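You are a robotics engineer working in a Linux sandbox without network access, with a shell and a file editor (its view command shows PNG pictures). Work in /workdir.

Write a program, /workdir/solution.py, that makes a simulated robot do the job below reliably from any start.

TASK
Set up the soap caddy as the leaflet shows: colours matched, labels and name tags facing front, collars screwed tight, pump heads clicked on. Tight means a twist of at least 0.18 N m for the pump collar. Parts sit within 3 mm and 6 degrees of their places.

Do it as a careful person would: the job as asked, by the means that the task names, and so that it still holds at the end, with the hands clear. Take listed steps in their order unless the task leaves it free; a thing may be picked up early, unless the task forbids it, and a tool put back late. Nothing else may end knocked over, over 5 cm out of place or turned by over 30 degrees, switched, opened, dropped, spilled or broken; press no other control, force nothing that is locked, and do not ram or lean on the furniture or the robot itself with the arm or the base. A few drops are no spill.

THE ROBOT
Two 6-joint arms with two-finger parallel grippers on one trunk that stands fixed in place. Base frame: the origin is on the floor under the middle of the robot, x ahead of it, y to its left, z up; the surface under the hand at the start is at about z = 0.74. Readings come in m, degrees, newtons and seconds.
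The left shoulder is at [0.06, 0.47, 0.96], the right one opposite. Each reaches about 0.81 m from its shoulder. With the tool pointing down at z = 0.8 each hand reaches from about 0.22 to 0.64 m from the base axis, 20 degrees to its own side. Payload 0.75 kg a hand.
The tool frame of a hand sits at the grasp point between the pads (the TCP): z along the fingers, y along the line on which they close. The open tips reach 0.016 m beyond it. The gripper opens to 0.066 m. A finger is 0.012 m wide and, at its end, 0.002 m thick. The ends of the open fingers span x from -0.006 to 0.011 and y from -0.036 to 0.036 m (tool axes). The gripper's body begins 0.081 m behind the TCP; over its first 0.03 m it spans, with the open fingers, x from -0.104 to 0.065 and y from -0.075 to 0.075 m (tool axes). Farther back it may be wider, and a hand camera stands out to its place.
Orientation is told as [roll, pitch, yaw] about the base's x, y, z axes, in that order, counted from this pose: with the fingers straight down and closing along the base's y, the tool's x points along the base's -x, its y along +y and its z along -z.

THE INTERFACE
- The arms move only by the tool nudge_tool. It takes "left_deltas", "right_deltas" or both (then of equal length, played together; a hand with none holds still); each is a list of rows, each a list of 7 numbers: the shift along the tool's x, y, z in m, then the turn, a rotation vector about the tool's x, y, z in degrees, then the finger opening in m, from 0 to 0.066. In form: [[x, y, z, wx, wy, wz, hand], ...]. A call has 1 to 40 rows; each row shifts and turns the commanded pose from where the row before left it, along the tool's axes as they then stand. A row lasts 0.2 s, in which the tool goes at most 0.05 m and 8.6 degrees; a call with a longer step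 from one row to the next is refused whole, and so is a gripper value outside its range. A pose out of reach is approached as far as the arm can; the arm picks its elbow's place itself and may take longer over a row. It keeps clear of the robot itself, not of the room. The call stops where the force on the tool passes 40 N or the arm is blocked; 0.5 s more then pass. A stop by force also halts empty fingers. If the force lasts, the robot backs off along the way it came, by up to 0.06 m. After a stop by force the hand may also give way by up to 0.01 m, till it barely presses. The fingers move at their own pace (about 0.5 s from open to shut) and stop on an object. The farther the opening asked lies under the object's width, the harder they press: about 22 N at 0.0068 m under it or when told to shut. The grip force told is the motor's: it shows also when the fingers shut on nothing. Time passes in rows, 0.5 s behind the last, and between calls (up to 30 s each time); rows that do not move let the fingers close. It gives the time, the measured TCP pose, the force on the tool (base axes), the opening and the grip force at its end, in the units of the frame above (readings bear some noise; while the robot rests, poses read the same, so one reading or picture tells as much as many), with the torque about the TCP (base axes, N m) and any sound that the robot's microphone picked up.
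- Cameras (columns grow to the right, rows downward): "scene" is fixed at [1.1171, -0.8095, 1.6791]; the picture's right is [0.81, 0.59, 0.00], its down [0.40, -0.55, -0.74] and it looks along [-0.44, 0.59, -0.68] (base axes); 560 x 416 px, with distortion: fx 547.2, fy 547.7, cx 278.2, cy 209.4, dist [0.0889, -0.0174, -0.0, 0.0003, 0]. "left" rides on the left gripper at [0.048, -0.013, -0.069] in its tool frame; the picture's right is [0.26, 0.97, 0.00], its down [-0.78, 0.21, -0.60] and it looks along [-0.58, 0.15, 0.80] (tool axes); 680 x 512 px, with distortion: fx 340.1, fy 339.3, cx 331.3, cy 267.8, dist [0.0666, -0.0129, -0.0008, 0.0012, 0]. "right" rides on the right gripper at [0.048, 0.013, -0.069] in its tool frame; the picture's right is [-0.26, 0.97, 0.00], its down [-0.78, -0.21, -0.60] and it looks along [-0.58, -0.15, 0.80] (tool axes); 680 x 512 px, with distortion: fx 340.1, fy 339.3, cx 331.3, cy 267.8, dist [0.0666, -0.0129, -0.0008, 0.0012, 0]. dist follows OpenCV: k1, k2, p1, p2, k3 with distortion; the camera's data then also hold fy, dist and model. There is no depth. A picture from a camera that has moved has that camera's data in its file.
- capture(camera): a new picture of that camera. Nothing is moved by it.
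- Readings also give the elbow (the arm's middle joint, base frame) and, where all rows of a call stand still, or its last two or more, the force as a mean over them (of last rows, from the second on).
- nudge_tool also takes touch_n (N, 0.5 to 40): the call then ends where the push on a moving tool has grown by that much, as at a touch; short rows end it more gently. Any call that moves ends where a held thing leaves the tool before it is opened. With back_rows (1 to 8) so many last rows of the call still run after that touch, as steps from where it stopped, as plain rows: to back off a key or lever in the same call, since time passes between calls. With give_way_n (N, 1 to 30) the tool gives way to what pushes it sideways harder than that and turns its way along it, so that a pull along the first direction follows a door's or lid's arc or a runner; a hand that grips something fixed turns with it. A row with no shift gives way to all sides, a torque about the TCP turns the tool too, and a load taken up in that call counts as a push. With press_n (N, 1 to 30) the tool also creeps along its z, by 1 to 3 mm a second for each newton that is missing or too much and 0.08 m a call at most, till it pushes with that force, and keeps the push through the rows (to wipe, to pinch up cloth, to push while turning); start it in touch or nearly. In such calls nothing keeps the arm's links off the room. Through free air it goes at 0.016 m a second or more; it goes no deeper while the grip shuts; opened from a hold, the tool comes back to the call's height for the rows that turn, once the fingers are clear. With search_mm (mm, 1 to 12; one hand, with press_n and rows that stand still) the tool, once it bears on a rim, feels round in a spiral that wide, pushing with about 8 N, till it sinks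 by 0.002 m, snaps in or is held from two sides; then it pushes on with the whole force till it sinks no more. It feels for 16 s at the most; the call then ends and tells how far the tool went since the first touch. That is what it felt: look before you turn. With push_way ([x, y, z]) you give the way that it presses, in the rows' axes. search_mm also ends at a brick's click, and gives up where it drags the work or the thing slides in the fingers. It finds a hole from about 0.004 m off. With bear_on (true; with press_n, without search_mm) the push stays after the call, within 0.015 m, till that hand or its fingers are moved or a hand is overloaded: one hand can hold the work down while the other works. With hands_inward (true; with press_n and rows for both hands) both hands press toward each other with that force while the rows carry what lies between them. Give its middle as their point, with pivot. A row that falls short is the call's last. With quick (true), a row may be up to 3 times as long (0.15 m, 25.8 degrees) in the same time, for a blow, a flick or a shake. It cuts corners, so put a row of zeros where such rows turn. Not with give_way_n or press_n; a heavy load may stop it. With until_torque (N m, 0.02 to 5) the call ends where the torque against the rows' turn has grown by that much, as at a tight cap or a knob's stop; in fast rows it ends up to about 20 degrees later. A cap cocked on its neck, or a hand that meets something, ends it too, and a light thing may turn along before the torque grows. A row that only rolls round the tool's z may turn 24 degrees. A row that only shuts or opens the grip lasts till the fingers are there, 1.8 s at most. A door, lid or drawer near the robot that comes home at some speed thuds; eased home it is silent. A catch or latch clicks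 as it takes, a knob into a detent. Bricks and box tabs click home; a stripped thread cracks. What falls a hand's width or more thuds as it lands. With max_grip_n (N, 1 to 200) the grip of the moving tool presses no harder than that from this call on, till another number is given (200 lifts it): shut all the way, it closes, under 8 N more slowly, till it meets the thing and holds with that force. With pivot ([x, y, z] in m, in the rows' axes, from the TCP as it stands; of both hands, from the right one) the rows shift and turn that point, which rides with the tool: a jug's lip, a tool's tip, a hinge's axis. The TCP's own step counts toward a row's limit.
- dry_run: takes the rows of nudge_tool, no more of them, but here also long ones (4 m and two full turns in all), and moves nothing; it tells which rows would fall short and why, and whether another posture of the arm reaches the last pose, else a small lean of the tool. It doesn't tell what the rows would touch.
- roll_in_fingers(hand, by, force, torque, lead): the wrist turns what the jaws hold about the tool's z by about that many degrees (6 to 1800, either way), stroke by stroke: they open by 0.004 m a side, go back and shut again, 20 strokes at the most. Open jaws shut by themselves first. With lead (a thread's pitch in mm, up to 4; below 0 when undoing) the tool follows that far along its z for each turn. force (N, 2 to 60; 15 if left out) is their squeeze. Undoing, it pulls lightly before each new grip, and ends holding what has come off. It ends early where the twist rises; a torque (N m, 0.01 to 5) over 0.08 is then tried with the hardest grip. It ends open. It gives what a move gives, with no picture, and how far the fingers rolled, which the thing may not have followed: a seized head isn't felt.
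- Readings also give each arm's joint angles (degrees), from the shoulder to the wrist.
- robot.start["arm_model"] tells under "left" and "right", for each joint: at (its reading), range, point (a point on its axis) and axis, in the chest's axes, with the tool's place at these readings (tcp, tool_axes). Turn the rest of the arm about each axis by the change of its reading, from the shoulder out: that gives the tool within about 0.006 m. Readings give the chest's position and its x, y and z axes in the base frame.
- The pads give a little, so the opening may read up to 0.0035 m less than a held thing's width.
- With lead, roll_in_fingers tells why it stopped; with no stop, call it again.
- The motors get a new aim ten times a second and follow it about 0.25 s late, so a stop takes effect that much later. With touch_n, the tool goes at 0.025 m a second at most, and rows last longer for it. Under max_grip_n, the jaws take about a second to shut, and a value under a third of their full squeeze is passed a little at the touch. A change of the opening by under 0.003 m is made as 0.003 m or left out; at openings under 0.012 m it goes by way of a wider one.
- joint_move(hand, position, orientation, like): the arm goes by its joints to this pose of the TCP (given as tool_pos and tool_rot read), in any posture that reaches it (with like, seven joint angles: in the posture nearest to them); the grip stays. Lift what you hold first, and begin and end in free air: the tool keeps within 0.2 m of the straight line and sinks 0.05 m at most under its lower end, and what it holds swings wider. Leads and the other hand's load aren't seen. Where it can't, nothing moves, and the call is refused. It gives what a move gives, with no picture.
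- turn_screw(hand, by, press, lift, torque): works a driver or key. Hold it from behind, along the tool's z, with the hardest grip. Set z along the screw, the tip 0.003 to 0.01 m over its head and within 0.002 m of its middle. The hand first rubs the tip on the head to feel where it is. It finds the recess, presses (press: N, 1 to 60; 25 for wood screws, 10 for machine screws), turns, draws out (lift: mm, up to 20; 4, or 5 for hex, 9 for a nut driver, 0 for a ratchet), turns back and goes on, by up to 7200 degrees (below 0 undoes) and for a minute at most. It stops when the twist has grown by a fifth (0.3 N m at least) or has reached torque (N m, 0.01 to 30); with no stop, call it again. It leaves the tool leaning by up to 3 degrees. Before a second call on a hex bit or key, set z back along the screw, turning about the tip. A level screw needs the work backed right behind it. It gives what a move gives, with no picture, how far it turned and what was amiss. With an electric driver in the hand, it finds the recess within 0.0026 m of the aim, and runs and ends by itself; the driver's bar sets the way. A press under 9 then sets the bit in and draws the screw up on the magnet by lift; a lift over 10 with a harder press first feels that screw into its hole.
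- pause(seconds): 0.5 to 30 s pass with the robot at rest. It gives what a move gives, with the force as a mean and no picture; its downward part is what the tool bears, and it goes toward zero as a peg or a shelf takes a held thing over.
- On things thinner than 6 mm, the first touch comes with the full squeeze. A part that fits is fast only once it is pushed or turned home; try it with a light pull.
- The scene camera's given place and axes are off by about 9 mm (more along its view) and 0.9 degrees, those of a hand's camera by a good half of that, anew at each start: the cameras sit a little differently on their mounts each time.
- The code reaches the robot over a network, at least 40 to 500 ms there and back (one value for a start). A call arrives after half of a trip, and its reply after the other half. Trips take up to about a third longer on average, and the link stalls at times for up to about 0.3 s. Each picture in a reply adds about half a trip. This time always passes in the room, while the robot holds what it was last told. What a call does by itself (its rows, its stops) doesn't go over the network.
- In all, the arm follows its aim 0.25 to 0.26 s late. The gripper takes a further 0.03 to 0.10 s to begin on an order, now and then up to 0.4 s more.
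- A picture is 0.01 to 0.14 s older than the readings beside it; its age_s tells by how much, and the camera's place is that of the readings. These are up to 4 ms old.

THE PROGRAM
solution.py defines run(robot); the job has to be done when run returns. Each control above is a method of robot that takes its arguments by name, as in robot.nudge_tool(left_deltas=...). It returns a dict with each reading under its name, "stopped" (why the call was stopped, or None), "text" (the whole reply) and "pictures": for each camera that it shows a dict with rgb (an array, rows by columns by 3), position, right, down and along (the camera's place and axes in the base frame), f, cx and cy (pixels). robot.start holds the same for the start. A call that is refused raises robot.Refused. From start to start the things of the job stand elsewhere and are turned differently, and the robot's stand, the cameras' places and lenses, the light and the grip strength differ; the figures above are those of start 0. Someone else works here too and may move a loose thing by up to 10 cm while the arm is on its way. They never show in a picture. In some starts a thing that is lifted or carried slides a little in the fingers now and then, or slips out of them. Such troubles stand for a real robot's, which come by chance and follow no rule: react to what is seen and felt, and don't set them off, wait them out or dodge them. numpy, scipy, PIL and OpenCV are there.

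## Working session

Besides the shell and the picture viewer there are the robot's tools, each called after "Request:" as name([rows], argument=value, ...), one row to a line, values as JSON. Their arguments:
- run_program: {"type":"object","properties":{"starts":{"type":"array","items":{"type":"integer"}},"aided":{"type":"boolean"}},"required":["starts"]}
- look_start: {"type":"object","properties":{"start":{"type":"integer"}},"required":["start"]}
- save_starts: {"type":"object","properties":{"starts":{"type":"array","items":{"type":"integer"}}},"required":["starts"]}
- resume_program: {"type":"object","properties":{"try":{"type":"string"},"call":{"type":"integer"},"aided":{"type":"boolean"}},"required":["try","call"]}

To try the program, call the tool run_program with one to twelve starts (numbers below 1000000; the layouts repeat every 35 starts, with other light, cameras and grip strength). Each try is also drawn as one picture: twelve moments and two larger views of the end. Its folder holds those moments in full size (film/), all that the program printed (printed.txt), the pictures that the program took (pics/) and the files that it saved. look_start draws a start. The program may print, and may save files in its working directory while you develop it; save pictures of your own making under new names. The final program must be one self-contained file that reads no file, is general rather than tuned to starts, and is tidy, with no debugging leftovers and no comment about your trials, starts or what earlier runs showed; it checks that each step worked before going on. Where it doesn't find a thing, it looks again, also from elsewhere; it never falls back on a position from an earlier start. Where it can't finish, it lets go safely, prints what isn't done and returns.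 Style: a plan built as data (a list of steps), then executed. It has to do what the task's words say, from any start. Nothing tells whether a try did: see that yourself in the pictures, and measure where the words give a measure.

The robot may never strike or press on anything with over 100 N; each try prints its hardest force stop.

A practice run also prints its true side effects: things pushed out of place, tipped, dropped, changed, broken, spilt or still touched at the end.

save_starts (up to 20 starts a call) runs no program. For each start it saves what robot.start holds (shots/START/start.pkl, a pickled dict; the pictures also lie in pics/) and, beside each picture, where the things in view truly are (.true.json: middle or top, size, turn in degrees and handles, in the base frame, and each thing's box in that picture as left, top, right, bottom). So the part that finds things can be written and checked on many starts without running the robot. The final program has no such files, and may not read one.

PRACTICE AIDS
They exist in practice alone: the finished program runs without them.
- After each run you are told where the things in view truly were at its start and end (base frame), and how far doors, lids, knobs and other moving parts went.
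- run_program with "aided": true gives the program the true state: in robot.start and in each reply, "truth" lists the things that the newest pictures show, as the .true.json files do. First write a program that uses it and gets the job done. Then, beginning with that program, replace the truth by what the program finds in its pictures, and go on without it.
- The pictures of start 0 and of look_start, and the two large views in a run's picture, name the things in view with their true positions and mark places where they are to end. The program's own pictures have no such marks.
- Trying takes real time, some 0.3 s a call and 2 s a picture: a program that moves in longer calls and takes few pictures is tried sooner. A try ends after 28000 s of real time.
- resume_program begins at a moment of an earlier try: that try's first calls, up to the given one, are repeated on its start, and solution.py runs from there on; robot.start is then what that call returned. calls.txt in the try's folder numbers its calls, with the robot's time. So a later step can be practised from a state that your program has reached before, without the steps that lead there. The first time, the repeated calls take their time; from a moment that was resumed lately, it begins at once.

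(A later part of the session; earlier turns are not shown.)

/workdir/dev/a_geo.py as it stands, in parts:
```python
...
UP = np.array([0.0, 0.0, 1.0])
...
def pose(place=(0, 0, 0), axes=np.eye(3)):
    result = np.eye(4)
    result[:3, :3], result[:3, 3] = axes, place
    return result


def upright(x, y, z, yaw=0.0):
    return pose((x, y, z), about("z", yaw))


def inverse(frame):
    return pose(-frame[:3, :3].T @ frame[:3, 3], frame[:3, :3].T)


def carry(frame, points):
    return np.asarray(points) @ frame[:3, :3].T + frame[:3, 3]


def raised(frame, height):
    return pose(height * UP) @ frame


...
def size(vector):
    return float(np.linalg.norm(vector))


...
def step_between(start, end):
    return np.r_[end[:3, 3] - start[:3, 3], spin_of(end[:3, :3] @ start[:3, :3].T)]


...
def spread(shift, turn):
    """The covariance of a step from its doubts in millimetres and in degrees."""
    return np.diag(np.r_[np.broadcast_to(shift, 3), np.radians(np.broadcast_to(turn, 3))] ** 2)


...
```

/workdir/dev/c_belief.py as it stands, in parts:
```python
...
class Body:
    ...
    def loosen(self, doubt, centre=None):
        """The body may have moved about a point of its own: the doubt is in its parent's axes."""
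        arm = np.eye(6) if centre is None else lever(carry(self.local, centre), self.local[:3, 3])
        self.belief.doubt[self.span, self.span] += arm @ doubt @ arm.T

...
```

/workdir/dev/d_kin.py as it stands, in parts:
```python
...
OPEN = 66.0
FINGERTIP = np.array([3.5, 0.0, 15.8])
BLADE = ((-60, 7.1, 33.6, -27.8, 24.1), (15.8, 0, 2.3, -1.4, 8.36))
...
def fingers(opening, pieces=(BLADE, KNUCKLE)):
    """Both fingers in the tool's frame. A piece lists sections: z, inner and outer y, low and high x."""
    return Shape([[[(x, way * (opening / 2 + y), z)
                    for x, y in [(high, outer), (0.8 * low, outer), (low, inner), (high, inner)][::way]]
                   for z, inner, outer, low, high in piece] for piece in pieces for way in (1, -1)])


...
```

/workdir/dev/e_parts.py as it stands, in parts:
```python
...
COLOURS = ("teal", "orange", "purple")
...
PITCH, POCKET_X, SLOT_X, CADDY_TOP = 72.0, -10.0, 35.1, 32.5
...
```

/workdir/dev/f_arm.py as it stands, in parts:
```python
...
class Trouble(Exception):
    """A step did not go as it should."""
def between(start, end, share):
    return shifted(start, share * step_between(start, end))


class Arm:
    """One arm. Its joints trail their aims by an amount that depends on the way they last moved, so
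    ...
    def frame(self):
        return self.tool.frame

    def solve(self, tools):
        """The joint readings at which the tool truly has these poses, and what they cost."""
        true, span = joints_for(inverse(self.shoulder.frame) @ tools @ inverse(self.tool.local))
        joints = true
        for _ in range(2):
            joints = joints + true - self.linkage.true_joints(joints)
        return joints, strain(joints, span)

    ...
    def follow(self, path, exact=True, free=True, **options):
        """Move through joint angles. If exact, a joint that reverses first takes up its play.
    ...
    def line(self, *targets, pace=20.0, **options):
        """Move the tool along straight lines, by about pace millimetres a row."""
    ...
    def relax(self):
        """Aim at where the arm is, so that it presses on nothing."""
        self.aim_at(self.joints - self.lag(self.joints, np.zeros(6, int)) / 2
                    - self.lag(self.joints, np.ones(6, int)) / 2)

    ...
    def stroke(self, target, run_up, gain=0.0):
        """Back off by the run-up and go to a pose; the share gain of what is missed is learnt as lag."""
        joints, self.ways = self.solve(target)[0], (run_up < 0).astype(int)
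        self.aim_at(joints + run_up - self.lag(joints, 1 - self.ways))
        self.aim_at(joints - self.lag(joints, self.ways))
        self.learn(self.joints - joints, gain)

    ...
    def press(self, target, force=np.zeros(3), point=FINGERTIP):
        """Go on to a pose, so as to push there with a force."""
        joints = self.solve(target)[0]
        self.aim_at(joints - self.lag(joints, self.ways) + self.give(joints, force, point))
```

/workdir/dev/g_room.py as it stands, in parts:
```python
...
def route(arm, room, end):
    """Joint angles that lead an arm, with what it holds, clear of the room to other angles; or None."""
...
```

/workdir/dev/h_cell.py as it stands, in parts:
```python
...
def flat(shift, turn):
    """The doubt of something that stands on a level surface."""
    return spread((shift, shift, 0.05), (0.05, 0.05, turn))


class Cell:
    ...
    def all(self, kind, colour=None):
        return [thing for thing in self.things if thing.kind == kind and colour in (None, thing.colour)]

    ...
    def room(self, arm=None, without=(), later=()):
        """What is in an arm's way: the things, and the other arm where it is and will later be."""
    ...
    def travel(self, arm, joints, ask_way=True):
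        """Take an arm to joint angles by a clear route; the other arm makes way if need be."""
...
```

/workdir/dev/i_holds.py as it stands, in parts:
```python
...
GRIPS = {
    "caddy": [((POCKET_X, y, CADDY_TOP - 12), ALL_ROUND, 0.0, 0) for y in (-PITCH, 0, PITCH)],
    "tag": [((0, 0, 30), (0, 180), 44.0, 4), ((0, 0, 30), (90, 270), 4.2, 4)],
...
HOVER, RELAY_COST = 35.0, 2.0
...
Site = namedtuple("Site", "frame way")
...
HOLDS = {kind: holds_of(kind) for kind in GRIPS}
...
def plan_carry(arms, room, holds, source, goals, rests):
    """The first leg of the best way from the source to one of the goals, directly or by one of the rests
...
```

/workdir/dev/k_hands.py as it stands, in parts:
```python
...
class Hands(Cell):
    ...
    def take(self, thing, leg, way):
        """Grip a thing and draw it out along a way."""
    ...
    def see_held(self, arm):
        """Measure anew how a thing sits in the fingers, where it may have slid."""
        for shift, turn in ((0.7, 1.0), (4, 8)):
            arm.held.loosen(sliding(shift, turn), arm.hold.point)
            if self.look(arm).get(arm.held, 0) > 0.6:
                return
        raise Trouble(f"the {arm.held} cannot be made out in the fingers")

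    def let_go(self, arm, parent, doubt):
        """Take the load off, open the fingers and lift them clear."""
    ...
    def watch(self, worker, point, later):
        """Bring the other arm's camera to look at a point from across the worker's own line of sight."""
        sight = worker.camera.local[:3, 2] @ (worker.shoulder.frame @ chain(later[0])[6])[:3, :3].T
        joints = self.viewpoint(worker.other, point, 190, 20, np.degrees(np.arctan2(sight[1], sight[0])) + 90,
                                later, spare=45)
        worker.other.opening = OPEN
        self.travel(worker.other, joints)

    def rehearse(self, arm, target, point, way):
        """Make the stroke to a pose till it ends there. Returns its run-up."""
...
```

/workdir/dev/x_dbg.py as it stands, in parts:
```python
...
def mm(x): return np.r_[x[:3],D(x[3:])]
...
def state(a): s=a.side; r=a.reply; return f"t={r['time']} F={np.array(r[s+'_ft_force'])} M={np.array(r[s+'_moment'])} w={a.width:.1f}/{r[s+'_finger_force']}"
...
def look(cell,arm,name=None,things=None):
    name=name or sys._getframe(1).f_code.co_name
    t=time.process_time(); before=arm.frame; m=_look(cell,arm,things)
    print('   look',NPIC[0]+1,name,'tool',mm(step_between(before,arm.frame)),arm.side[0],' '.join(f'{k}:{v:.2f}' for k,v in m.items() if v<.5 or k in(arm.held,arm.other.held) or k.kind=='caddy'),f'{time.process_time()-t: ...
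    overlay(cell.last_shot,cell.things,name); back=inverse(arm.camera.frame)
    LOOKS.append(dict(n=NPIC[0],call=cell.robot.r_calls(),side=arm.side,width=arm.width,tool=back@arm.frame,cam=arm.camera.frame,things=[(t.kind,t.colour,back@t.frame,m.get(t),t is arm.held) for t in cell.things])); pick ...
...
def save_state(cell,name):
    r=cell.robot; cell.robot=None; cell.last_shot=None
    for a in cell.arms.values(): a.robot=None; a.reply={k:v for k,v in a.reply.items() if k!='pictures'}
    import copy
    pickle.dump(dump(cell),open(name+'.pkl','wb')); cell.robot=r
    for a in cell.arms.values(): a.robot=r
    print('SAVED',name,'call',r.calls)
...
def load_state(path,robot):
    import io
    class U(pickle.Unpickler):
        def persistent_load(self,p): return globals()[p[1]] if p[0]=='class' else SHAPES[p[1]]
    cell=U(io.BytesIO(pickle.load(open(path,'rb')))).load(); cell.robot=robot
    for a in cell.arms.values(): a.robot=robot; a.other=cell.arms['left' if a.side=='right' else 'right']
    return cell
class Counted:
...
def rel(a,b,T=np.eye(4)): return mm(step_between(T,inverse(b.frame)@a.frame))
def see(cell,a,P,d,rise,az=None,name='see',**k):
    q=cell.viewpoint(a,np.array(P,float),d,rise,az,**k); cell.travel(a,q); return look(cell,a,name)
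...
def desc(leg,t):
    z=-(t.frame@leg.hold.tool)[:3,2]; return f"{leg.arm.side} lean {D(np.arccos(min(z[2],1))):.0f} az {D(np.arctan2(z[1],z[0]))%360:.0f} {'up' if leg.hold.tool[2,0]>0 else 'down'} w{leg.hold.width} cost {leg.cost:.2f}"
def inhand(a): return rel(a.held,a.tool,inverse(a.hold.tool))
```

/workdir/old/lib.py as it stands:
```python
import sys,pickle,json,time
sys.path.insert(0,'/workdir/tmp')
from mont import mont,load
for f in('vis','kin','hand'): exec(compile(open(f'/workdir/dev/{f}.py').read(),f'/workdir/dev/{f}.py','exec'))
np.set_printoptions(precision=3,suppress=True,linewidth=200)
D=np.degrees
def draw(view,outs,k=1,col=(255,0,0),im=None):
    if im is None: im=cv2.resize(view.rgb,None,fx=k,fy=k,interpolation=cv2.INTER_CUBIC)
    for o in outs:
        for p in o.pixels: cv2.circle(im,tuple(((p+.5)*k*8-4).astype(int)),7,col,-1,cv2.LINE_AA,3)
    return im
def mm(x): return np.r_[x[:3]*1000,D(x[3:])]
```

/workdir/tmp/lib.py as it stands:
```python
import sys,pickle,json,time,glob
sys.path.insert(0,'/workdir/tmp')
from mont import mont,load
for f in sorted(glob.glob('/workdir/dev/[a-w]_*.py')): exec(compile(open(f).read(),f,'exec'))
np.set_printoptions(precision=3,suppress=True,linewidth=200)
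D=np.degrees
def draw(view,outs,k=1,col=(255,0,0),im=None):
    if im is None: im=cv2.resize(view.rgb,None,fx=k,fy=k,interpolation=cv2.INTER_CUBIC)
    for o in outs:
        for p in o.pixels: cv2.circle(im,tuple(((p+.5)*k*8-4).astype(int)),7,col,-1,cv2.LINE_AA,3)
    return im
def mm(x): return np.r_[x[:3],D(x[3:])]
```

```bash
cd /workdir; cat dev/k_hands.py dev/x_dbg.py; cat exp/e14.py; cat exp/e16.py; cat build.sh
```

```text
# ---------------------------------------------------------------------- taking things and putting them

def sliding(shift, turn):
    """The doubt, in the tool's axes, of a thing that may have slid between the pads."""
    return spread((shift, 0.1 * shift, shift), (0.25 * turn, turn, 0.4 * turn))


class Hands(Cell):
    """What the arms do with any kind of thing."""

    def sighted(self, arm, thing):
        if self.look(arm).get(thing, 0) < 0.5:
            raise Trouble(f"the {thing} is not where it was")

    def take(self, thing, leg, way):
        """Grip a thing and draw it out along a way."""
        arm, hold = leg.arm, leg.hold
        arm.opening = hold.opening
        self.travel(arm, arm.solve(raised(thing.frame @ hold.tool, HOVER))[0])
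        self.sighted(arm, thing)
        arm.line(raised(thing.frame @ hold.tool, 12))
        self.sighted(arm, thing)
        for _ in range(3):
            arm.line(thing.frame @ hold.tool, pace=6)
            if size(arm.miss(thing.frame @ hold.tool, FINGERTIP)[:3]) < 1.2:
                break
        self.look(arm)
        thing.attach(arm.tool)
        arm.grip(0)
        arm.held, arm.hold = thing, hold
        if abs(arm.width + 1 - hold.width) > 2.5:
            raise Trouble(f"the fingers did not get a proper hold of the {thing}")
        self.centre_in_fingers(arm)
        start = arm.frame
        arm.line(pose(min(1, 12 / size(way)) * way) @ start, pace=6, free=False)
        arm.line(pose(way) @ start, pace=15, free=False)
        self.see_held(arm)

    def centre_in_fingers(self, arm):
        """Shut fingers have the thing midway between them, and square to their pads."""
        thing, point = arm.held, carry(arm.held.local, arm.hold.point)
        aslant = np.degrees(thing.local[1, 2])
        thing.loosen(spread((0.5, 0.5 + abs(point[1]), 0.5), (1 + abs(aslant), 1, 3)), arm.hold.point)
        rows = thing.rows_against(arm.tool, carry(thing.frame, arm.hold.point))
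        self.belief.measure(np.array([rows[1], np.cross(thing.local[:3, 2], (0, 1, 0)) @ rows[3:]]),
                            -np.array([point[1], thing.local[1, 2]]), np.diag([0.2, 0.01]) ** 2)

    def see_held(self, arm):
        """Measure anew how a thing sits in the fingers, where it may have slid."""
        for shift, turn in ((0.7, 1.0), (4, 8)):
            arm.held.loosen(sliding(shift, turn), arm.hold.point)
            if self.look(arm).get(arm.held, 0) > 0.6:
                return
        raise Trouble(f"the {arm.held} cannot be made out in the fingers")

    def let_go(self, arm, parent, doubt):
        """Take the load off, open the fingers and lift them clear."""
        thing = arm.held
        arm.relax()
        thing.attach(parent)
        thing.loosen(doubt)
        arm.held = None
        arm.grip(arm.hold.opening)
        arm.line(raised(arm.frame, HOVER), pace=10)

    def watch(self, worker, point, later):
        """Bring the other arm's camera to look at a point from across the worker's own line of sight."""
        sight = worker.camera.local[:3, 2] @ (worker.shoulder.frame @ chain(later[0])[6])[:3, :3].T
        joints = self.viewpoint(worker.other, point, 190, 20, np.degrees(np.arctan2(sight[1], sight[0])) + 90,
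                                later, spare=45)
        worker.other.opening = OPEN
        self.travel(worker.other, joints)

    def rehearse(self, arm, target, point, way):
        """Make the stroke to a pose till it ends there. Returns its run-up."""
        run_up = arm.run_up(target, point, way)
        for attempt in range(4):
            arm.stroke(target, run_up, 0.6 if attempt else 1.0)
            if attempt and size(np.cross(arm.miss(target, point)[:3], way)) < 0.5:
                break
        return run_up

    def drag(self, caddy, target):
        """Slide the caddy toward a pose with shut fingers in one of its pockets."""
        wanted = step_between(caddy.frame, target)[[0, 1, 5]] * [1, 1, 100]
        room, pulls = self.room(without=[caddy]), []
        for y in (-PITCH, 0, PITCH):
            x, y2, _ = caddy.frame[:3, :3] @ (POCKET_X, y, 0)
            moves = np.array([[1, 0, -y2 / 100], [0, 1, x / 100]])
            effect = np.linalg.pinv(moves)
            pull = np.linalg.lstsq(effect, wanted, rcond=None)[0]
            holds = [hold for hold in HOLDS["caddy"] if hold.point[1] == y and tilt_of(hold.tool) > 137]
            site = Site(caddy.frame, np.r_[pull + 20 * unit(pull), 0])
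            leg = best_legs([(arm, holds, 0) for arm in self.arms.values()], room, [site])[0]
            pulls.append((size(wanted - effect @ pull) + 3 * leg.cost, leg, pull, effect @ pull))
        cost, (arm, hold, _, _), pull, (x, y, turn) = min(pulls, key=lambda option: option[0])
        if arm is None:
            raise Trouble("the caddy is out of reach")
        arm.opening = 0.0
        self.travel(arm, arm.solve(raised(caddy.frame @ hold.tool, HOVER))[0])
        self.sighted(arm, caddy)
        start = caddy.frame @ hold.tool
        blades = carry(hold.tool, fingers(0, [BLADE]).solids[0].reshape(-1, 3))
        blades = np.vstack([carry(hold.tool, np.linspace(*solid[::-1], 60).reshape(-1, 3))
                            for solid in fingers(0, [BLADE]).solids])
        inside = (blades[blades[:, 2] < CADDY_TOP] - hold.point)[:, :2]
        ways = np.sign(pull @ caddy.frame[:2, :2]) * (np.abs(pull @ caddy.frame[:2, :2]) > 4)
        slack = caddy.frame[:2, :2] @ (ways * (25.4 - (inside * ways).max(0)))
        end = pose(np.r_[pull + slack, 0]) @ start
        arm.line(start, pace=10)
        arm.line(end, pace=5, free=False)
        arm.line(pose(arm.miss(end, FINGERTIP)[:3]) @ end, pace=5, free=False)
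        back = pose(np.r_[-0.6 * slack, 0]) @ arm.frame
        arm.line(back, raised(back, HOVER), pace=10)
        caddy.local = shifted(caddy.local, np.array([x, y, 0, 0, 0, turn / 100]))
        caddy.loosen(flat(2 + 0.1 * size(pull), 1 + 0.06 * size(pull)))


import pickle, time, os, sys
np.set_printoptions(precision=2,suppress=True,linewidth=220)
D=np.degrees
def mm(x): return np.r_[x[:3],D(x[3:])]
NPIC=[0]; LOOKS=[]
def overlay(shot,things,name,k=1):
    im=shot.view.rgb.copy()
    for t in things:
        if getattr(t,'lost',False) or not shot.may_show(t): continue
        for p in shot.outline(t,spacing=5.).pixels: cv2.circle(im,tuple((p*8).astype(int)),5,(255,0,0) if getattr(t,'colour',0)!='orange' else (0,0,255),-1,cv2.LINE_AA,3)
    NPIC[0]+=1; cv2.putText(im,f'{NPIC[0]} {name}',(5,20),0,.6,(255,255,0),2)
    cv2.imwrite(f'o{NPIC[0]:03d}.jpg',im[...,::-1],[1,92])
_note=Arm.note; LOG=[]
_aim_at=Arm.aim_at
def aim_at(self,aim): self._abs=aim.copy(); _aim_at(self,aim)
Arm.aim_at=aim_at
def save_log(): pickle.dump(LOG,open('log.pkl','wb'))
def note(self,reply):
    _note(self,reply); LOG.append((self.side,self.joints,np.array(reply[self.side+'_ft_force']),np.array(reply[self.side+'_moment']),getattr(self,'_abs',None),self.ways.copy(),str(self.held),reply['time'])); self._abs=None
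    extra=[l for l in reply['text'].split('\n') if not l.startswith(('left_','right_','time','chest','right joints','left joints','stops so far'))]
    if extra: print('      !',reply['time'],extra)
Arm.note=note
def state(a): s=a.side; r=a.reply; return f"t={r['time']} F={np.array(r[s+'_ft_force'])} M={np.array(r[s+'_moment'])} w={a.width:.1f}/{r[s+'_finger_force']}"
def kit_of(truth):
    b=np.mean([t['centre'] for t in truth if t['name']=='square pump bottle'],0)*1000; p=np.mean([t['centre'] for t in truth if t['name']=='dip tube pump'],0)*1000
    d=p-b; yaw=np.arctan2(d[1],d[0])-np.arctan2(580,-22); R=spin([0,0,yaw]); o=b+R@[40,290,0]; o[2]=740
    return pose(o,R)
def truth_cell(robot):
    K=kit_of(robot.start['truth']); cell=Hands(robot,inverse(K)); cell.K=K
    cell.add('caddy',upright(30,0,0),flat(8,2),tone=WARM)
    for y in(-290,290): cell.add('tray',upright(50,y,0),flat(.3,.05),tone=WARM)
    cell.add('rack',upright(-62,290,0),flat(.3,.1)); cell.add('leaflet',upright(0,0,0),flat(2,.5))
    for i,(k,yw,hy) in enumerate(zip((-1,0,1),(4,8,-6),(15,-10,0))):
        for kind,x,cols,a in(('bottle',-40,('purple','teal','orange'),yw),('tag',55,('orange','purple','teal'),0),('clip',130.3,('teal','orange','purple'),0)):
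            cell.add(kind,upright(x,-290+k*85,4,a),flat(.5,1),cols[i])
        cell.add('holder',upright(55,-290+k*85,4),flat(0,0))
        cell.add('pump',upright(-62,290+k*72,8),spread((1.5,1.5,.2),(1,1,0)),tone=BRIGHT)
        cell.add('collar',upright(35,290+k*85,4),flat(.5,0))
        cell.add('head',upright(115,290+k*85,4,hy),flat(.5,2),tone=-BRIGHT)
    return cell
_look=Cell.look
def look(cell,arm,name=None,things=None):
    name=name or sys._getframe(1).f_code.co_name
    t=time.process_time(); before=arm.frame; m=_look(cell,arm,things)
    print('   look',NPIC[0]+1,name,'tool',mm(step_between(before,arm.frame)),arm.side[0],' '.join(f'{k}:{v:.2f}' for k,v in m.items() if v<.5 or k in(arm.held,arm.other.held) or k.kind=='caddy'),f'{time.process_time()-t:.1f}s')
    overlay(cell.last_shot,cell.things,name); back=inverse(arm.camera.frame)
    LOOKS.append(dict(n=NPIC[0],call=cell.robot.r_calls(),side=arm.side,width=arm.width,tool=back@arm.frame,cam=arm.camera.frame,things=[(t.kind,t.colour,back@t.frame,m.get(t),t is arm.held) for t in cell.things])); pickle.dump(LOOKS[-1],open('looks.pkl','ab')); return m
Cell.look=lambda cell,arm,things=None: look(cell,arm,sys._getframe(1).f_code.co_name,things)
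def save_state(cell,name):
    r=cell.robot; cell.robot=None; cell.last_shot=None
    for a in cell.arms.values(): a.robot=None; a.reply={k:v for k,v in a.reply.items() if k!='pictures'}
    import copy
    pickle.dump(dump(cell),open(name+'.pkl','wb')); cell.robot=r
    for a in cell.arms.values(): a.robot=r
    print('SAVED',name,'call',r.calls)
def dump(cell):
    import io
    class P(pickle.Pickler):
        def persistent_id(self,o):
            if isinstance(o,type) and globals().get(o.__name__) is o and o.__module__==Cell.__module__: return ('class',o.__name__)
            if isinstance(o,Shape):
                for k,v in SHAPES.items():
                    if v is o: return ('shape',k)
    f=io.BytesIO(); P(f).dump(cell); return f.getvalue()
def load_state(path,robot):
    import io
    class U(pickle.Unpickler):
        def persistent_load(self,p): return globals()[p[1]] if p[0]=='class' else SHAPES[p[1]]
    cell=U(io.BytesIO(pickle.load(open(path,'rb')))).load(); cell.robot=robot
    for a in cell.arms.values(): a.robot=robot; a.other=cell.arms['left' if a.side=='right' else 'right']
    return cell
class Counted:
    def __init__(s,r): s.r=r; s.calls=0; s.start=r.start; s.Refused=r.Refused
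    def r_calls(s): return s.calls
    def __getattr__(s,n):
        f=getattr(s.r,n)
        def g(**k): s.calls+=1; return f(**k)
        return g
def sweep(cell,arm,T): cell.travel(arm,arm.solve(T)[0])
def rel(a,b,T=np.eye(4)): return mm(step_between(T,inverse(b.frame)@a.frame))
def see(cell,a,P,d,rise,az=None,name='see',**k):
    q=cell.viewpoint(a,np.array(P,float),d,rise,az,**k); cell.travel(a,q); return look(cell,a,name)
def calib(cell):
    for a,g in((cell.arms['right'],-1),(cell.arms['left'],1)):
        a.relax()
        see(cell,a,(50,g*290,10),330,70,spare=140); see(cell,a,(60,g*260,10),260,55,90,spare=140); see(cell,a,(30,g*40,30),260,55); see(cell,a,(20,g*290,30),260,60,0,spare=140)

def desc(leg,t):
    z=-(t.frame@leg.hold.tool)[:3,2]; return f"{leg.arm.side} lean {D(np.arccos(min(z[2],1))):.0f} az {D(np.arctan2(z[1],z[0]))%360:.0f} {'up' if leg.hold.tool[2,0]>0 else 'down'} w{leg.hold.width} cost {leg.cost:.2f}"
def inhand(a): return rel(a.held,a.tool,inverse(a.hold.tool))
def pick(cell,A,t,G,opening,centre,loose=(.5,.3)):
    A.grip(opening); sweep(A,raised(t.frame@G,70)); look(cell,A,'hover'); A.line(raised(t.frame@G,25)); look(cell,A,'hover')
    A.line(raised(t.frame@G,8)); look(cell,A,'hover')
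    rehearse(A,t.frame@G,FINGERTIP,-UP,2); look(cell,A,'at'); print(rel(t,A.tool,inverse(G)))
    A.grip(0); print(state(A))
    t.attach(A.tool); A.held=t; t.loosen(spread(*loose),centre)
    look(cell,A,'gripped'); print(rel(t,A.tool,inverse(G)))
def down(A,T):
    q=A.solve(T)[0]; A.aim_at(q-A.lag(q,A.ways))
def run(robot):
    robot=Counted(robot); cell=truth_cell(robot); calib(cell); R=cell.arms['right']; L=cell.arms['left']; caddy=cell.all('caddy')[0]; save_state(cell,'s0')
    sweep(L,raised(eye_pose(L,(20,-20,70),280,75,25,180),70)); L.line(eye_pose(L,(20,-20,70),280,75,25,180)); look(cell,L,'obs')
    for col,y,az in(('teal',-72,200),('orange',0,205),('purple',72,215)):
        b=cell.all('bottle',col)[0]; G=grasp((0,0,112),leaning(22 if y<50 else 32,az,1),3)
        pick(cell,R,b,G,45,(0,0,111))
        R.line(raised(R.frame,20),pace=10); b.loosen(spread(.2,.1),(0,0,111)); look(cell,R,'lifted'); print(rel(b,R.tool,inverse(G)))
        seat=upright(POCKET_X,y,CADDY_TOP); goal=lambda x,y,h,yaw=0: caddy.frame@seat@upright(x,y,h,yaw)@inverse(b.local)
        R.line(raised(R.frame,115),goal(0,0,110),goal(0,0,30)); look(cell,R,'over'); R.line(goal(0,0,8)); look(cell,R,'over'); print(rel(b,R.tool,inverse(G)),rel(b,caddy,seat))
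        b.loosen(spread(.2,.7),(0,0,111)); look(cell,L,'obs'); print(rel(b,R.tool,inverse(G)),rel(b,caddy,seat))
        up=rehearse(R,goal(0,0,2.5),b.local[:3,3],-UP,2)
        for x,y in((0,0),(0,0),(1,0),(0,1),(-1,0),(0,-1),(2,0),(0,2),(-2,0),(0,-2)):
            R.stroke(goal(x,y,-1.5),up); print('entry',x,y,rel(b,caddy,seat))
            down(R,goal(x,y,-6)); e=rel(b,caddy,seat); print('deeper',e,state(R))
            if e[2]<-3.5: break
            R.line(raised(R.frame,5),pace=4,free=False)
        else: return
        R.line(goal(0,0,-30),pace=5,free=False); print('home',rel(b,caddy,seat),state(R)); b.loosen(spread(.3,.7),(0,0,111)); caddy.loosen(flat(.5,.3)); look(cell,R,'home'); look(cell,L,'obs'); print('home',rel(b,caddy,seat))
        R.ways[1]=0; R.reset_aim(); b.attach(caddy); R.held=None; b.loosen(spread(.5,.5)); R.grip(45); R.line(raised(R.frame,40)); look(cell,R,'after'); look(cell,L,'obs'); print('after',rel(b,caddy,seat))
    save_state(cell,'s1'); save_log()
def run(robot):
    robot=Counted(robot); cell=truth_cell(robot); calib(cell); R=cell.arms['right']; L=cell.arms['left']; caddy=cell.all('caddy')[0]
    print(mm(step_between(np.eye(4),caddy.frame))); target=upright(-40,0,0)
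    for i in range(3):
        cell.drag(caddy,target); print('predicted',mm(step_between(target,caddy.frame)))
        see(cell,R,caddy.frame[:3,3]+(0,0,33),240,65); e=mm(step_between(target,caddy.frame)); print('seen',e)
        if size(e[:2])+2*abs(e[5])<8: break
    save_state(cell,'s0')
    R.grip(0); rec=[]
    for T in (pose((150,-115,30),leaning(35,230,0)),pose((70,-100,30),leaning(10,260,0))):
        T=raised(T,-carry(T,FINGERTIP)[2]); q,c=R.solve(raised(T,6)); g=cell.room(R).gaps(R.balls(q[None])); print(c,g)
        if g[0]<0 or not np.isfinite(c): continue
        sweep(cell,R,raised(T,60));  R.line(raised(T,10)); R.line(raised(T,1))
        for F in ((0,0,0),(0,0,-5),(0,0,-10),(0,0,-15),(4,0,-15),(0,4,-15),(-4,0,-15),(0,-4,-15),(0,0,-15),(0,0,-5)):
            R.press(T,np.array(F,float)); r=R.reply; f=np.array(r['right_ft_force']); m=np.array(r['right_moment'])
            tau=jacobian(chain(R.joints)).T@np.r_[f/1000,m]
            print(F,'tip',carry(R.frame,FINGERTIP)-carry(T,FINGERTIP),'F',f,'dq',D(R.aim-R.joints),'tau',tau); rec.append((R.aim-R.joints,tau))
        R.line(raised(T,60),free=False)
    pickle.dump(rec,open('rec.pkl','wb'))
#!/bin/bash
# build.sh [experiment file]
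cd /workdir
if [ -n "$1" ]; then cat dev/[a-w]_*.py dev/x_dbg.py $1 > solution.py; else cat dev/[a-w]_*.py > solution.py; fi
python3 -m py_compile solution.py
```

```bash
cd /workdir; ls runs/024_start7 runs/024_start7/film; sed -n 1,50p runs/024_start7/calls.txt | cut -c1-200; cat tmp/feas.py tmp/map.py; cat tmp/ov.py
```

```text
runs/024_start7:
calls.txt
film
film.png
looks.pkl
o001.jpg
o002.jpg
o003.jpg
o004.jpg
o005.jpg
o006.jpg
o007.jpg
o008.jpg
o009.jpg
o010.jpg
o011.jpg
o012.jpg
o013.jpg
o014.jpg
pics
printed.txt
rec.pkl
s0.pkl
solution.py

runs/024_start7/film:
00_0s.png
01_15s.png
02_23s.png
03_40s.png
04_56s.png
05_72s.png
06_78s.png
07_92s.png
08_108s.png
09_120s.png
10_127s.png
11_141s.png
1 1.8 s joint_move
2 3.9 s nudge_tool
3 4.1 s capture
4 7.0 s nudge_tool
5 7.2 s capture
6 10.2 s nudge_tool
7 10.4 s capture
8 14.8 s nudge_tool
9 15.1 s capture
10 16.4 s joint_move
11 18.6 s nudge_tool
12 18.9 s capture
13 23.4 s nudge_tool
14 23.6 s capture
15 27.3 s nudge_tool
16 27.6 s capture
17 31.0 s nudge_tool
18 31.3 s capture
19 40.5 s nudge_tool
20 42.1 s nudge_tool
21 42.3 s capture
22 44.6 s nudge_tool
23 49.4 s nudge_tool
24 53.0 s nudge_tool
25 55.8 s nudge_tool
26 59.5 s nudge_tool
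27 59.7 s capture
28 66.0 s nudge_tool
29 66.2 s capture
30 68.5 s nudge_tool
31 71.7 s nudge_tool
32 75.0 s nudge_tool
33 77.5 s nudge_tool
34 80.1 s nudge_tool
35 80.4 s capture
36 87.2 s nudge_tool
37 87.5 s capture
38 89.7 s nudge_tool
39 92.5 s nudge_tool
40 95.0 s nudge_tool
41 97.4 s nudge_tool
42 99.4 s nudge_tool
43 99.7 s capture
44 101.0 s nudge_tool
45 107.8 s nudge_tool
46 109.5 s nudge_tool
47 110.9 s nudge_tool
48 111.9 s joint_move
49 112.9 s joint_move
50 113.9 s joint_move
from lib import *
import os
K0=[(.52,-.015),(.466,.129),(.47,.135),(.469,.088),(.473,.131),(.47,-.061),(.522,.026),(.4705,-.0273),(.569,.039),(.482,.085),(.471,.081),(.511,.076),(.515,-.056),(.513,-.007),(.512,.024),(.514,.027),(.53,.023),(.517,-.078),(.509,-.028),(.566,.043),(.519,.041),(.527,-.022),(.522,.14),(.521,-.072),(.513,.037),(.524,.031),(.521,.035),(.511,.044),(.529,.124),(.477,.127),(.517,.146),(.572,.027),(.518,.128),(.57,.035),(.57,.035)]
class R: start=load(7)
def setup(x,y,cx=30,cy=0):
    cell=Cell(R,inverse(pose((x*1000,y*1000,740))))
    cell.add('caddy',upright(cx,cy,0),flat(8,2),tone=WARM)
    for y in(-290,290): cell.add('tray',upright(50,y,0),flat(.3,.05),tone=WARM)
    cell.add('rack',upright(-62,290,0),flat(.3,.1)); cell.add('leaflet',upright(0,0,0),flat(2,.5))
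    for i,(k,yw,hy) in enumerate(zip((-1,0,1),(4,8,-6),(15,-10,0))):
        for kind,x,cols,a in(('bottle',-40,('purple','teal','orange'),yw),('tag',55,('orange','purple','teal'),0),('clip',130.3,('teal','orange','purple'),0)):
            cell.add(kind,upright(x,-290+k*85,4,a),flat(.5,1),cols[i])
        cell.add('holder',upright(55,-290+k*85,4),flat(0,0))
        cell.add('pump',upright(-62,290+k*72,8),spread((1.5,1.5,.2),(1,1,0)),tone=BRIGHT)
        cell.add('collar',upright(35,290+k*85,4),flat(.5,0))
        cell.add('head',upright(115,290+k*85,4,hy),flat(.5,2),tone=-BRIGHT)
    return cell
Z=dict(tag=(SLOT_X,20,(0,0,35),30),bottle=(POCKET_X,6,(0,0,50),25),pump=(POCKET_X,13.5,(0,0,125),125),collar=(POCKET_X,114,(0,0,55),25),clip=(POCKET_X,130,(30,0,0),25),head=(POCKET_X,143,(0,0,30),25))
def desc(leg):
    z=-leg.hold.tool[:3,2]; return f"{leg.arm.side[0].upper()}{D(np.arccos(z[2])):.0f}{'u' if leg.hold.tool[2,0]>0 else 'd'}"
def rests(cell,t,room):
    if t.kind=='pump':
        return [Site(b.frame@upright(0,0,7.5,a),125*UP) for b in cell.all('bottle') if not any(size(p.frame[:2,3]-b.frame[:2,3])<5 for p in cell.all('pump')) for a in range(0,360,90)]
    return free_spots(room,cell.all('tray'),t.kind,cell.stand.frame[1,3])
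def why(cell,room,t,a,b):
    out=''
    for name,site in(('src',a),('dst',b)):
        for arm in cell.arms.values():
            H=HOLDS[t.kind]; c=hold_costs(arm,room,H,[site])[0]; c0=hold_costs(arm,room,H,[site],False)[0]; az={}
            for h,v in zip(H,c):
                if np.isfinite(v):
                    z=-(site.frame@h.tool)[:3,2]; az.setdefault(int(round(D(np.arctan2(z[1],z[0]))))%360 if z[2]<.9999 else -1,set()).add(int(D(np.arccos(min(z[2],1)))+.1))
            if np.isfinite(c0).any(): out+=f"\n          {name} {arm.side[0]} reach {np.isfinite(c0).sum()} clear {np.isfinite(c).sum()} "+' '.join(f'{k}:{min(v)}-{max(v)}' for k,v in sorted(az.items()))[:150]
    return out+'\n       '
CX=float(os.environ.get('CX',42)); CY=float(os.environ.get('CY',0))
for s in (map(int,sys.argv[1:]) if __name__=="__main__" else []):
    cell=setup(*K0[s],cx=CX,cy=CY*np.sign(K0[s][1])); arms=list(cell.arms.values()); caddy=cell.all('caddy')[0]; print('start',s,K0[s]); t0=time.time()
    for kind,(x,z,way,lift) in Z.items():
        line=''; todo=cell.all(kind)[::1]
        order=sorted(range(3),key=lambda i:abs(K0[s][1]*1000+(i-1)*72)) if kind!='pump' else range(3)
        for i in order:
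            t=cell.all(kind,COLOURS[i])[0] if kind in('tag','bottle','clip') else todo[i]
            goals=[Site(caddy.frame@upright(x,(i-1)*72,z,a),np.array(way)) for a in (range(0,360,30) if kind in('pump','collar') else [0])]
            line+=f' {COLOURS[i][0]}:'
            for n in range(3):
                room=Room([o for o in cell.things if o is not t])
                leg=plan_carry(arms,room,HOLDS[kind],Site(t.frame,lift*UP),goals,lambda:rests(cell,t,room))
                if not leg.arm: line+='FAIL'+why(cell,room,t,Site(t.frame,lift*UP),goals[0]); t.local=goals[0].frame; break
                t.local=leg.site.frame; done=any(leg.site is g for g in goals); line+=desc(leg)+(f'({leg.cost:.1f})' if done else f'@{t.local[0,3]:.0f},{t.local[1,3]:.0f}>')
                if done: break
        print('  ',kind,line,flush=True)
    print(time.time()-t0)
from feas import *
for s in map(int,sys.argv[2:]):
    cell=setup(*K0[s]); arms=list(cell.arms.values()); caddy=cell.all('caddy')[0]; kind=sys.argv[1]; x,z,way,lift=Z[kind]; print('start',s,K0[s],kind)
    stages=list(Z); placed=[]
    for k in stages[:stages.index(kind)+(kind!='tag')]:
        for i,t in enumerate(cell.all(k)): t.parent=caddy; t.local=upright(Z[k][0],(i-1)*72,Z[k][1])
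    for yaw in (-20,0,20) if kind=='tag' else (0,):
      for cx in (42,20,0,-20,-45):
        line=f'  yaw {yaw:3d} x {cx:3d} '
        for cy in (-40,-20,0,20,40):
            caddy.local=upright(cx,cy,0,yaw); line+=' | '
            for i in range(3):
                room=Room([o for o in cell.things if o is not cell.all(kind)[i]]); site=Site(caddy.frame@upright(x,(i-1)*72,z),caddy.frame[:3,:3]@way)
                c=[hold_costs(a,room,HOLDS[kind],[site])[0] for a in arms]
                line+=''.join(f"{a.side[0]}{D(np.arccos(min(1,-HOLDS[kind][v.argmin()].tool[2,2]))):02.0f}" if np.isfinite(v.min()) else '...' for a,v in zip(arms,c))+' '
        print(line)
import sys,glob,cv2,numpy as np
# ov.py run i j k ... [-z scale] [-c x,y,size]
a=sys.argv[1:]; run=glob.glob('/workdir/runs/%03d_*'%int(a[0]))[0]; z=.75; crop=None; ids=[]; cols=None
i=1
while i<len(a):
    if a[i]=='-z': z=float(a[i+1]); i+=2
    elif a[i]=='-n': cols=int(a[i+1]); i+=2
    elif a[i]=='-c': crop=list(map(int,a[i+1].split(','))); i+=2
    elif ':' in a[i]: p=list(map(int,a[i].split(':'))); ids+=list(range(p[0],p[1]+1,*p[2:])); i+=1
    else: ids.append(int(a[i])); i+=1
ims=[]
for k in ids:
    im=cv2.imread(f'{run}/o{k:03d}.jpg')
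    if im is None: continue
    if crop:
        x,y,s=crop; im=im[max(y-s//2,0):y+s//2,max(x-s//2,0):x+s//2].copy()
    im=cv2.resize(im,None,fx=z,fy=z,interpolation=cv2.INTER_CUBIC if z>1 else cv2.INTER_AREA)
    if crop: cv2.putText(im,str(k),(5,18),0,.6,(0,255,255),2)
    ims.append(im)
h=max(i.shape[0] for i in ims); w=max(i.shape[1] for i in ims); cols=cols or max(1,min(len(ims),1600//w)); rows=-(-len(ims)//cols)
M=np.zeros((rows*h,cols*w,3),np.uint8)
for k,i in enumerate(ims): M[k//cols*h:k//cols*h+i.shape[0],k%cols*w:k%cols*w+i.shape[1]]=i
cv2.imwrite('/workdir/tmp/a.png',M)
```

View /workdir/runs/024_start7/film.png

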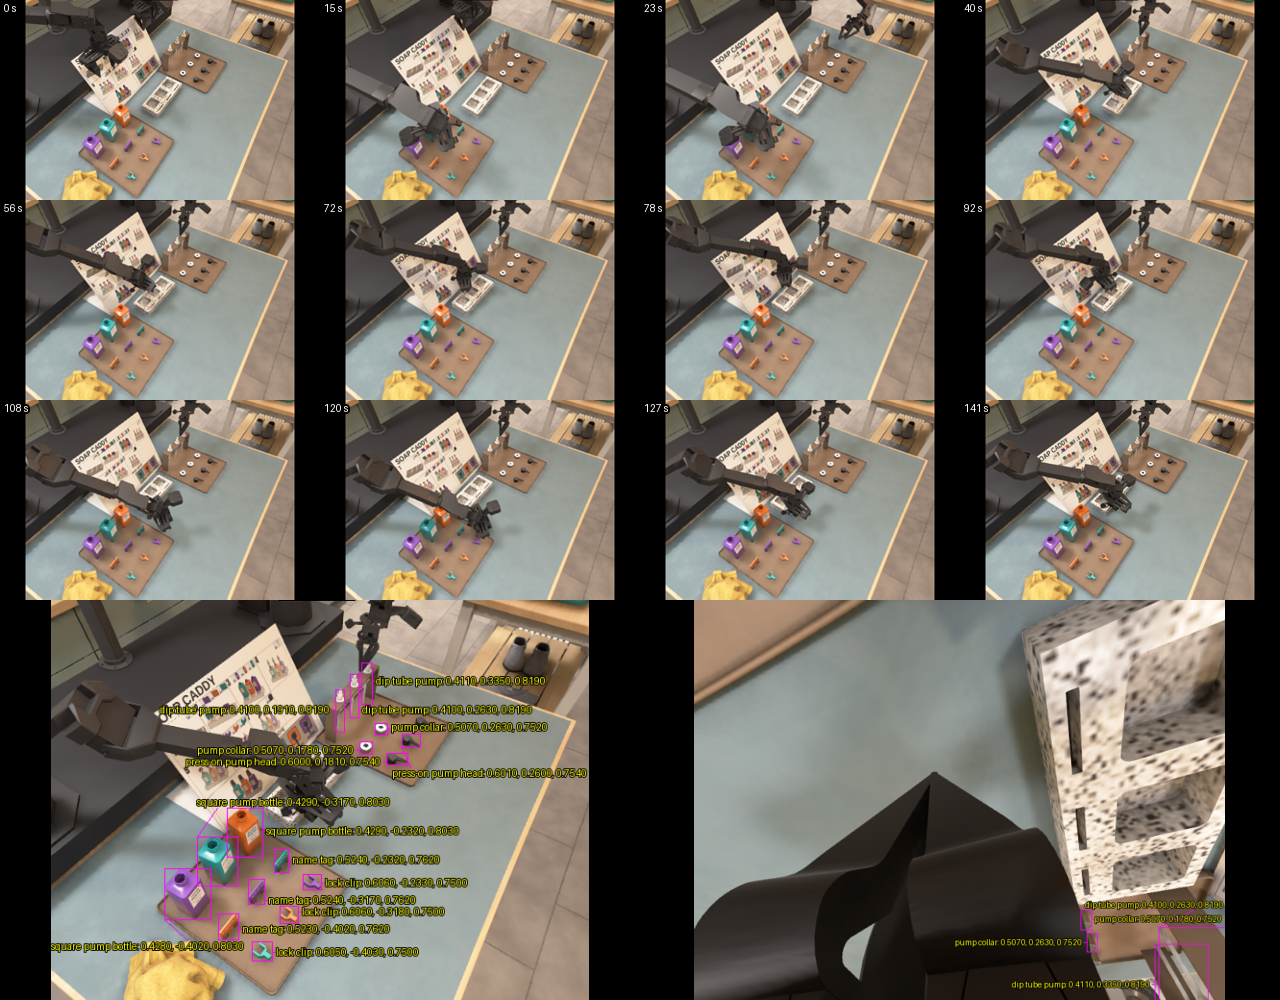

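```bash
cd /workdir; python3 - <<'E'
import re
s=open('dev/f_arm.py').read()
s+='''
    def shove(self, target, point):
        """Go straight to a pose against friction, aiming ever farther by what the joints yield."""
        start = self.frame
        count = int(size(self.miss(target, point)[:3]) / 14) + 1
        for k in range(1, count + 7):
            miss = self.solve(between(start, target, min(k / count, 1)))[0] - self.joints
            miss *= min(1, 0.05 / np.abs(miss).max())
            self.send([self.aim + share * miss for share in (0.33, 0.67, 1)])
            if size(self.miss(target, point)[:3]) < 2.5:
                return
'''
open('dev/f_arm.py','w').write(s)
s=open('dev/k_hands.py').read()
s=s.replace("        blades = carry(hold.tool, fingers(0, [BLADE]).solids[0].reshape(-1, 3))\n","")
s=s.replace('''        arm.line(end, pace=5, free=False)
        arm.line(pose(arm.miss(end, FINGERTIP)[:3]) @ end, pace=5, free=False)
        back = pose(np.r_[-0.6 * slack, 0]) @ arm.frame
        arm.line(back, raised(back, HOVER), pace=10)
''','''        arm.shove(end, FINGERTIP)
        arm.relax()
        back = pose(np.r_[-0.6 * slack, 0]) @ arm.frame
        arm.line(back, raised(back, HOVER), pace=10)
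''')
s=s.replace('''    def drag(self, caddy, target):''','''    def tool_for(self, arm, base, seat, out, aside=(0, 0)):
        """The tool's pose at which the held thing is a way out of its seat, and aside of it."""
        way = FITS[arm.held.kind].way
        shift = out * way + aside[0] * np.cross((0, 1, 0), way) + (0, aside[1], 0)
        return base.frame @ pose(shift) @ seat @ inverse(arm.held.local)

    def way_out(self, thing, base, seat):
        """How far a thing is from its seat, along the way by which it goes in."""
        return ((inverse(base.frame) @ thing.frame)[:3, 3] - seat[:3, 3]) @ FITS[thing.kind].way

    def line_up(self, arm, base, seat):
        """Bring the held thing just before its seat, and measure how the two stand to each other."""
        fit = FITS[arm.held.kind]
        joints = arm.solve(np.array([self.tool_for(arm, base, seat, out) for out in (fit.entry + 8, 0)]))[0]
        hover = arm.solve(raised(self.tool_for(arm, base, seat, fit.entry + 8), 20))[0]
        self.travel(arm, hover)
        self.see_held(arm)
        watched = fit.watched and self.watch(arm, carry(base.frame @ seat, fit.entry * fit.way + fit.sight), joints)
        arm.line(self.tool_for(arm, base, seat, fit.entry + 8), pace=8)
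        self.look(arm)
        if watched:
            arm.held.loosen(spread(0.2, 0.7), arm.hold.point)
            self.look(arm.other)

    def peck(self, arm, base, seat):
        """Dab the held thing at its opening, at spots ever farther out, till it goes in."""
        thing, fit = arm.held, FITS[arm.held.kind]
        way = base.frame[:3, :3] @ fit.way
        run_up = self.rehearse(arm, self.tool_for(arm, base, seat, fit.entry + 2.5), thing.local[:3, 3], -way)
        for aside in PECKS:
            arm.stroke(self.tool_for(arm, base, seat, fit.entry - 1.5, aside), run_up)
            arm.press(self.tool_for(arm, base, seat, fit.entry - 6, aside))
            print('      peck', aside, rel(thing, base, seat), state(arm))
            if self.way_out(thing, base, seat) < fit.entry - 3.5:
                return
            arm.line(pose(5 * way) @ arm.frame, pace=4, free=False)
        raise Trouble(f"the {thing} does not go into its place")

    def push_home(self, arm, base, seat):
        thing, fit = arm.held, FITS[arm.held.kind]
        arm.line(self.tool_for(arm, base, seat, 0), pace=5, free=False)
        arm.press(self.tool_for(arm, base, seat, 0), -fit.push * base.frame[:3, :3] @ fit.way, thing.local[:3, 3])
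        print('      home', rel(thing, base, seat), state(arm))

    def drag(self, caddy, target):''')
s=s.replace('''        worker.other.opening = OPEN
        self.travel(worker.other, joints)
''','''        path = None if joints is None else route(worker.other, self.room(worker.other), joints)
        if path:
            worker.other.follow(path, exact=False)
        return bool(path)
''')
s=s.replace('''class Hands(Cell):''','''Fit = namedtuple("Fit", "way entry push watched sight")
FITS = {
    "tag": Fit(UP, 12.5, 3, False, 10 * UP),
    "bottle": Fit(UP, 26.5, 3, True, 45 * UP),
    "pump": Fit(UP, 111.5, 2, True, 15 * UP),
}
PECKS = [(0, 0), (0, 0), (1, 0), (0, 1), (-1, 0), (0, -1), (1.5, 1.5), (-1.5, 1.5), (-1.5, -1.5), (1.5, -1.5)]


class Hands(Cell):''')
open('dev/k_hands.py','w').write(s)
s=open('dev/i_holds.py').read()
s=s.replace("CADDY_TOP - 12)","CADDY_TOP - 17)")
open('dev/i_holds.py','w').write(s)
E
cat >> dev/x_dbg.py <<'E'
def fetch(cell,t,goals,out,rests=lambda:[]):
    leg=plan_carry(list(cell.arms.values()),cell.room(without=[t]),HOLDS[t.kind],Site(t.frame,out*UP),goals,rests)
    print('==',t,desc(leg,t)); cell.take(t,leg,out*UP); print('   in hand',inhand(leg.arm),state(leg.arm)); return leg
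E
cat > exp/e17.py <<'E'
def run(robot):
    robot=Counted(robot); robot.calls=43; cell=load_state('/workdir/runs/024_start7/s0.pkl',robot); R=cell.arms['right']; L=cell.arms['left']; caddy=cell.all('caddy')[0]
    target=upright(-42,0,0); _s=Arm.send
    def send(a,*x,**k): r=_s(a,*x,**k); print('     tip',carry(a.frame,FINGERTIP),state(a)); return r
    for i in range(2):
        Arm.send=send; cell.drag(caddy,target); Arm.send=_s; print('predicted',mm(step_between(target,caddy.frame)))
        see(cell,R,caddy.frame[:3,3]+(0,0,33),240,65); e=mm(step_between(target,caddy.frame)); print('seen',e)
        if size(e[:2])+2*abs(e[5])<8: break
    save_state(cell,'s0')
    for kind,x,z,out,cols in(('tag',SLOT_X,20,30,COLOURS[::-1]),('bottle',POCKET_X,6,25,COLOURS[::-1])):
        for c in cols:
            t=cell.all(kind,c)[0]; seat=upright(x,(COLOURS.index(c)-1)*72,z)
            leg=fetch(cell,t,[Site(caddy.frame@seat,(FITS[kind].entry+22)*UP)],out); A=leg.arm
            cell.line_up(A,caddy,seat); print('   in hand',inhand(A)); cell.peck(A,caddy,seat); cell.push_home(A,caddy,seat)
            cell.let_go(A,caddy,spread(.7,.7)); caddy.loosen(flat(.3,.2)); cell.look(A); print('   seated',rel(t,caddy,seat),robot.calls)
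        save_state(cell,'s'+kind)
E
./build.sh exp/e17.py
```

```text
(no output)
```

Request:
resume_program(try="024_start7", call=43, aided=true)

```text
start 7: the program crashed; ended at 234 s after 92 calls; force stops 0; side effects: sc tag2 is still touched; picture: runs/025_start7/film.png
truly, at the start (base frame, m): square pump bottle middle [0.429, -0.317, 0.803], turned 98.0 degrees; name tag middle [0.524, -0.232, 0.762], turned 90.0 degrees; dip tube pump middle [0.41, 0.191, 0.819], turned 90.0 degrees; lock clip middle [0.605, -0.403, 0.75], turned 90.0 degrees; square pump bottle middle [0.429, -0.232, 0.803], turned 84.0 degrees; name tag middle [0.523, -0.402, 0.762], turned 90.0 degrees; dip tube pump middle [0.41, 0.263, 0.819], turned 90.0 degrees; lock clip middle [0.606, -0.318, 0.75], turned 90.0 degrees; square pump bottle middle [0.428, -0.402, 0.803], turned 94.0 degrees; name tag middle [0.524, -0.317, 0.762], turned 90.0 degrees; dip tube pump middle [0.411, 0.335, 0.819], turned 90.0 degrees; lock clip middle [0.606, -0.233, 0.75], turned 90.0 degrees; pump collar middle [0.507, 0.178, 0.752], turned 90.0 degrees; press-on pump head middle [0.6, 0.181, 0.754], turned 105.0 degrees; pump collar middle [0.507, 0.263, 0.752], turned 90.0 degrees; press-on pump head middle [0.601, 0.26, 0.754], turned 80.0 degrees
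truly, at the end (base frame, m): square pump bottle middle [0.428, -0.317, 0.803], turned 98.0 degrees; name tag middle [0.524, -0.232, 0.762], turned 90.0 degrees; dip tube pump middle [0.41, 0.191, 0.819], turned 90.0 degrees; lock clip middle [0.605, -0.403, 0.75], turned 90.0 degrees; square pump bottle middle [0.429, -0.232, 0.803], turned 84.0 degrees; name tag middle [0.523, -0.402, 0.762], turned 90.0 degrees; dip tube pump middle [0.41, 0.263, 0.819], turned 90.0 degrees; lock clip middle [0.605, -0.318, 0.75], turned 90.0 degrees; square pump bottle middle [0.428, -0.402, 0.803], turned 94.0 degrees; name tag middle [0.467, 0.039, 0.801], turned 85.0 degrees; dip tube pump middle [0.411, 0.335, 0.819], turned 90.0 degrees; lock clip middle [0.606, -0.233, 0.75], turned 90.0 degrees; pump collar middle [0.507, 0.178, 0.752], turned 90.0 degrees; press-on pump head middle [0.6, 0.181, 0.754], turned 105.0 degrees; pump collar middle [0.507, 0.263, 0.752], turned 90.0 degrees; press-on pump head middle [0.601, 0.26, 0.754], turned 80.0 degrees
.62 -0.69 -0.05  0.11  0.12] r  0.2s
   look 6 sighted tool [-0.29  0.22 -0.14  0.02 -0.02  0.08] r head:0.46 0.2s
   look 7 take tool [-0.18  0.26  0.37 -0.01  0.06 -0.04] r orange tag:0.30 head:0.43 0.3s
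   look 8 see_held tool [ 0.67 -0.29  0.26 -0.05 -0.07 -0.07] r purple tag:0.93 0.1s
   in hand [-1.9  -0.34  1.17  0.01 -2.26 -0.89] t=167.6 F=[ 1.1  0.1 -2.9] M=[ 0.01 -0.11 -0.09] w=2.9/27.3
   look 9 see_held tool [ 0.06 -0.63  0.09 -0.08  0.04 -0.06] r caddy:0.83 pump:0.01 purple tag:0.96 0.2s
   look 10 line_up tool [-0.15 -0.02  0.07  0.01  0.07 -0.  ] r caddy:0.70 pump:0.03 purple tag:0.97 0.2s
   in hand [-2.09 -0.39  2.1  -0.22 -2.28 -1.04]
      peck (0, 0) [ 0.57  0.64 11.44  0.28 -0.38  0.25] t=189.8 F=[ 5.6  6.  -1.4] M=[-0.09  0.09  0.06] w=2.9/26.7
      peck (0, 0) [ 0.9   0.52 11.25  0.36 -0.36 -0.14] t=194.6 F=[ 6.8  7.3 -1.6] M=[-0.13  0.07  0.1 ] w=2.9/26.6
      peck (1, 0) [ 1.76  0.39 10.94  0.35 -0.32 -0.14] t=199.3 F=[ 6.8  5.3 -1.1] M=[-0.1   0.11  0.05] w=2.9/26.9
      peck (0, 1) [ 1.4   1.37 11.45  0.31 -0.38 -0.22] t=204.1 F=[ 6.6  6.2 -0.8] M=[-0.09  0.07  0.03] w=2.9/26.9
      peck (-1, 0) [-0.22  1.24 12.13  0.46 -0.2   0.02] t=208.8 F=[ 6.5  6.6 -2.4] M=[-0.15  0.07  0.03] w=2.9/27.3
      peck (0, -1) [ 1.43 -0.58 12.88  0.63 -0.52 -0.12] t=213.4 F=[ 4.   4.3 -0.9] M=[-0.11  0.07  0.07] w=2.9/27.5
      peck (1.5, 1.5) [ 1.72  2.02 11.01  0.35 -0.08  0.08] t=218.2 F=[ 6.2  6.7 -1.6] M=[-0.12  0.12  0.1 ] w=2.9/26.6
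      peck (-1.5, 1.5) [-0.28  2.73 12.28  0.58 -0.46 -0.19] t=222.8 F=[ 6.7  6.5 -1.3] M=[-0.12  0.07  0.08] w=2.9/27.5
      peck (-1.5, -1.5) [-0.62 -0.09 12.04  0.54 -0.32 -0.13] t=227.4 F=[ 6.9  5.9 -0.8] M=[-0.11  0.04  0.04] w=2.9/27.2
      peck (1.5, -1.5) [ 1.42 -1.32 10.77  0.16  0.03 -0.02] t=232.2 F=[5.7 7.9 0.2] M=[-0.14  0.11  0.05] w=2.9/26.9
Traceback (most recent call last):
  File "solution.py", line 1528, in run
    cell.line_up(A,caddy,seat); print('   in hand',inhand(A)); cell.peck(A,caddy,seat); cell.push_home(A,caddy,seat)
                                                               ~~~~~~~~~^^^^^^^^^^^^^^
  File "solution.py", line 1379, in peck
    raise Trouble(f"the {thing} does not go into its place")
<run_path>.Trouble: the purple tag does not go into its place
```

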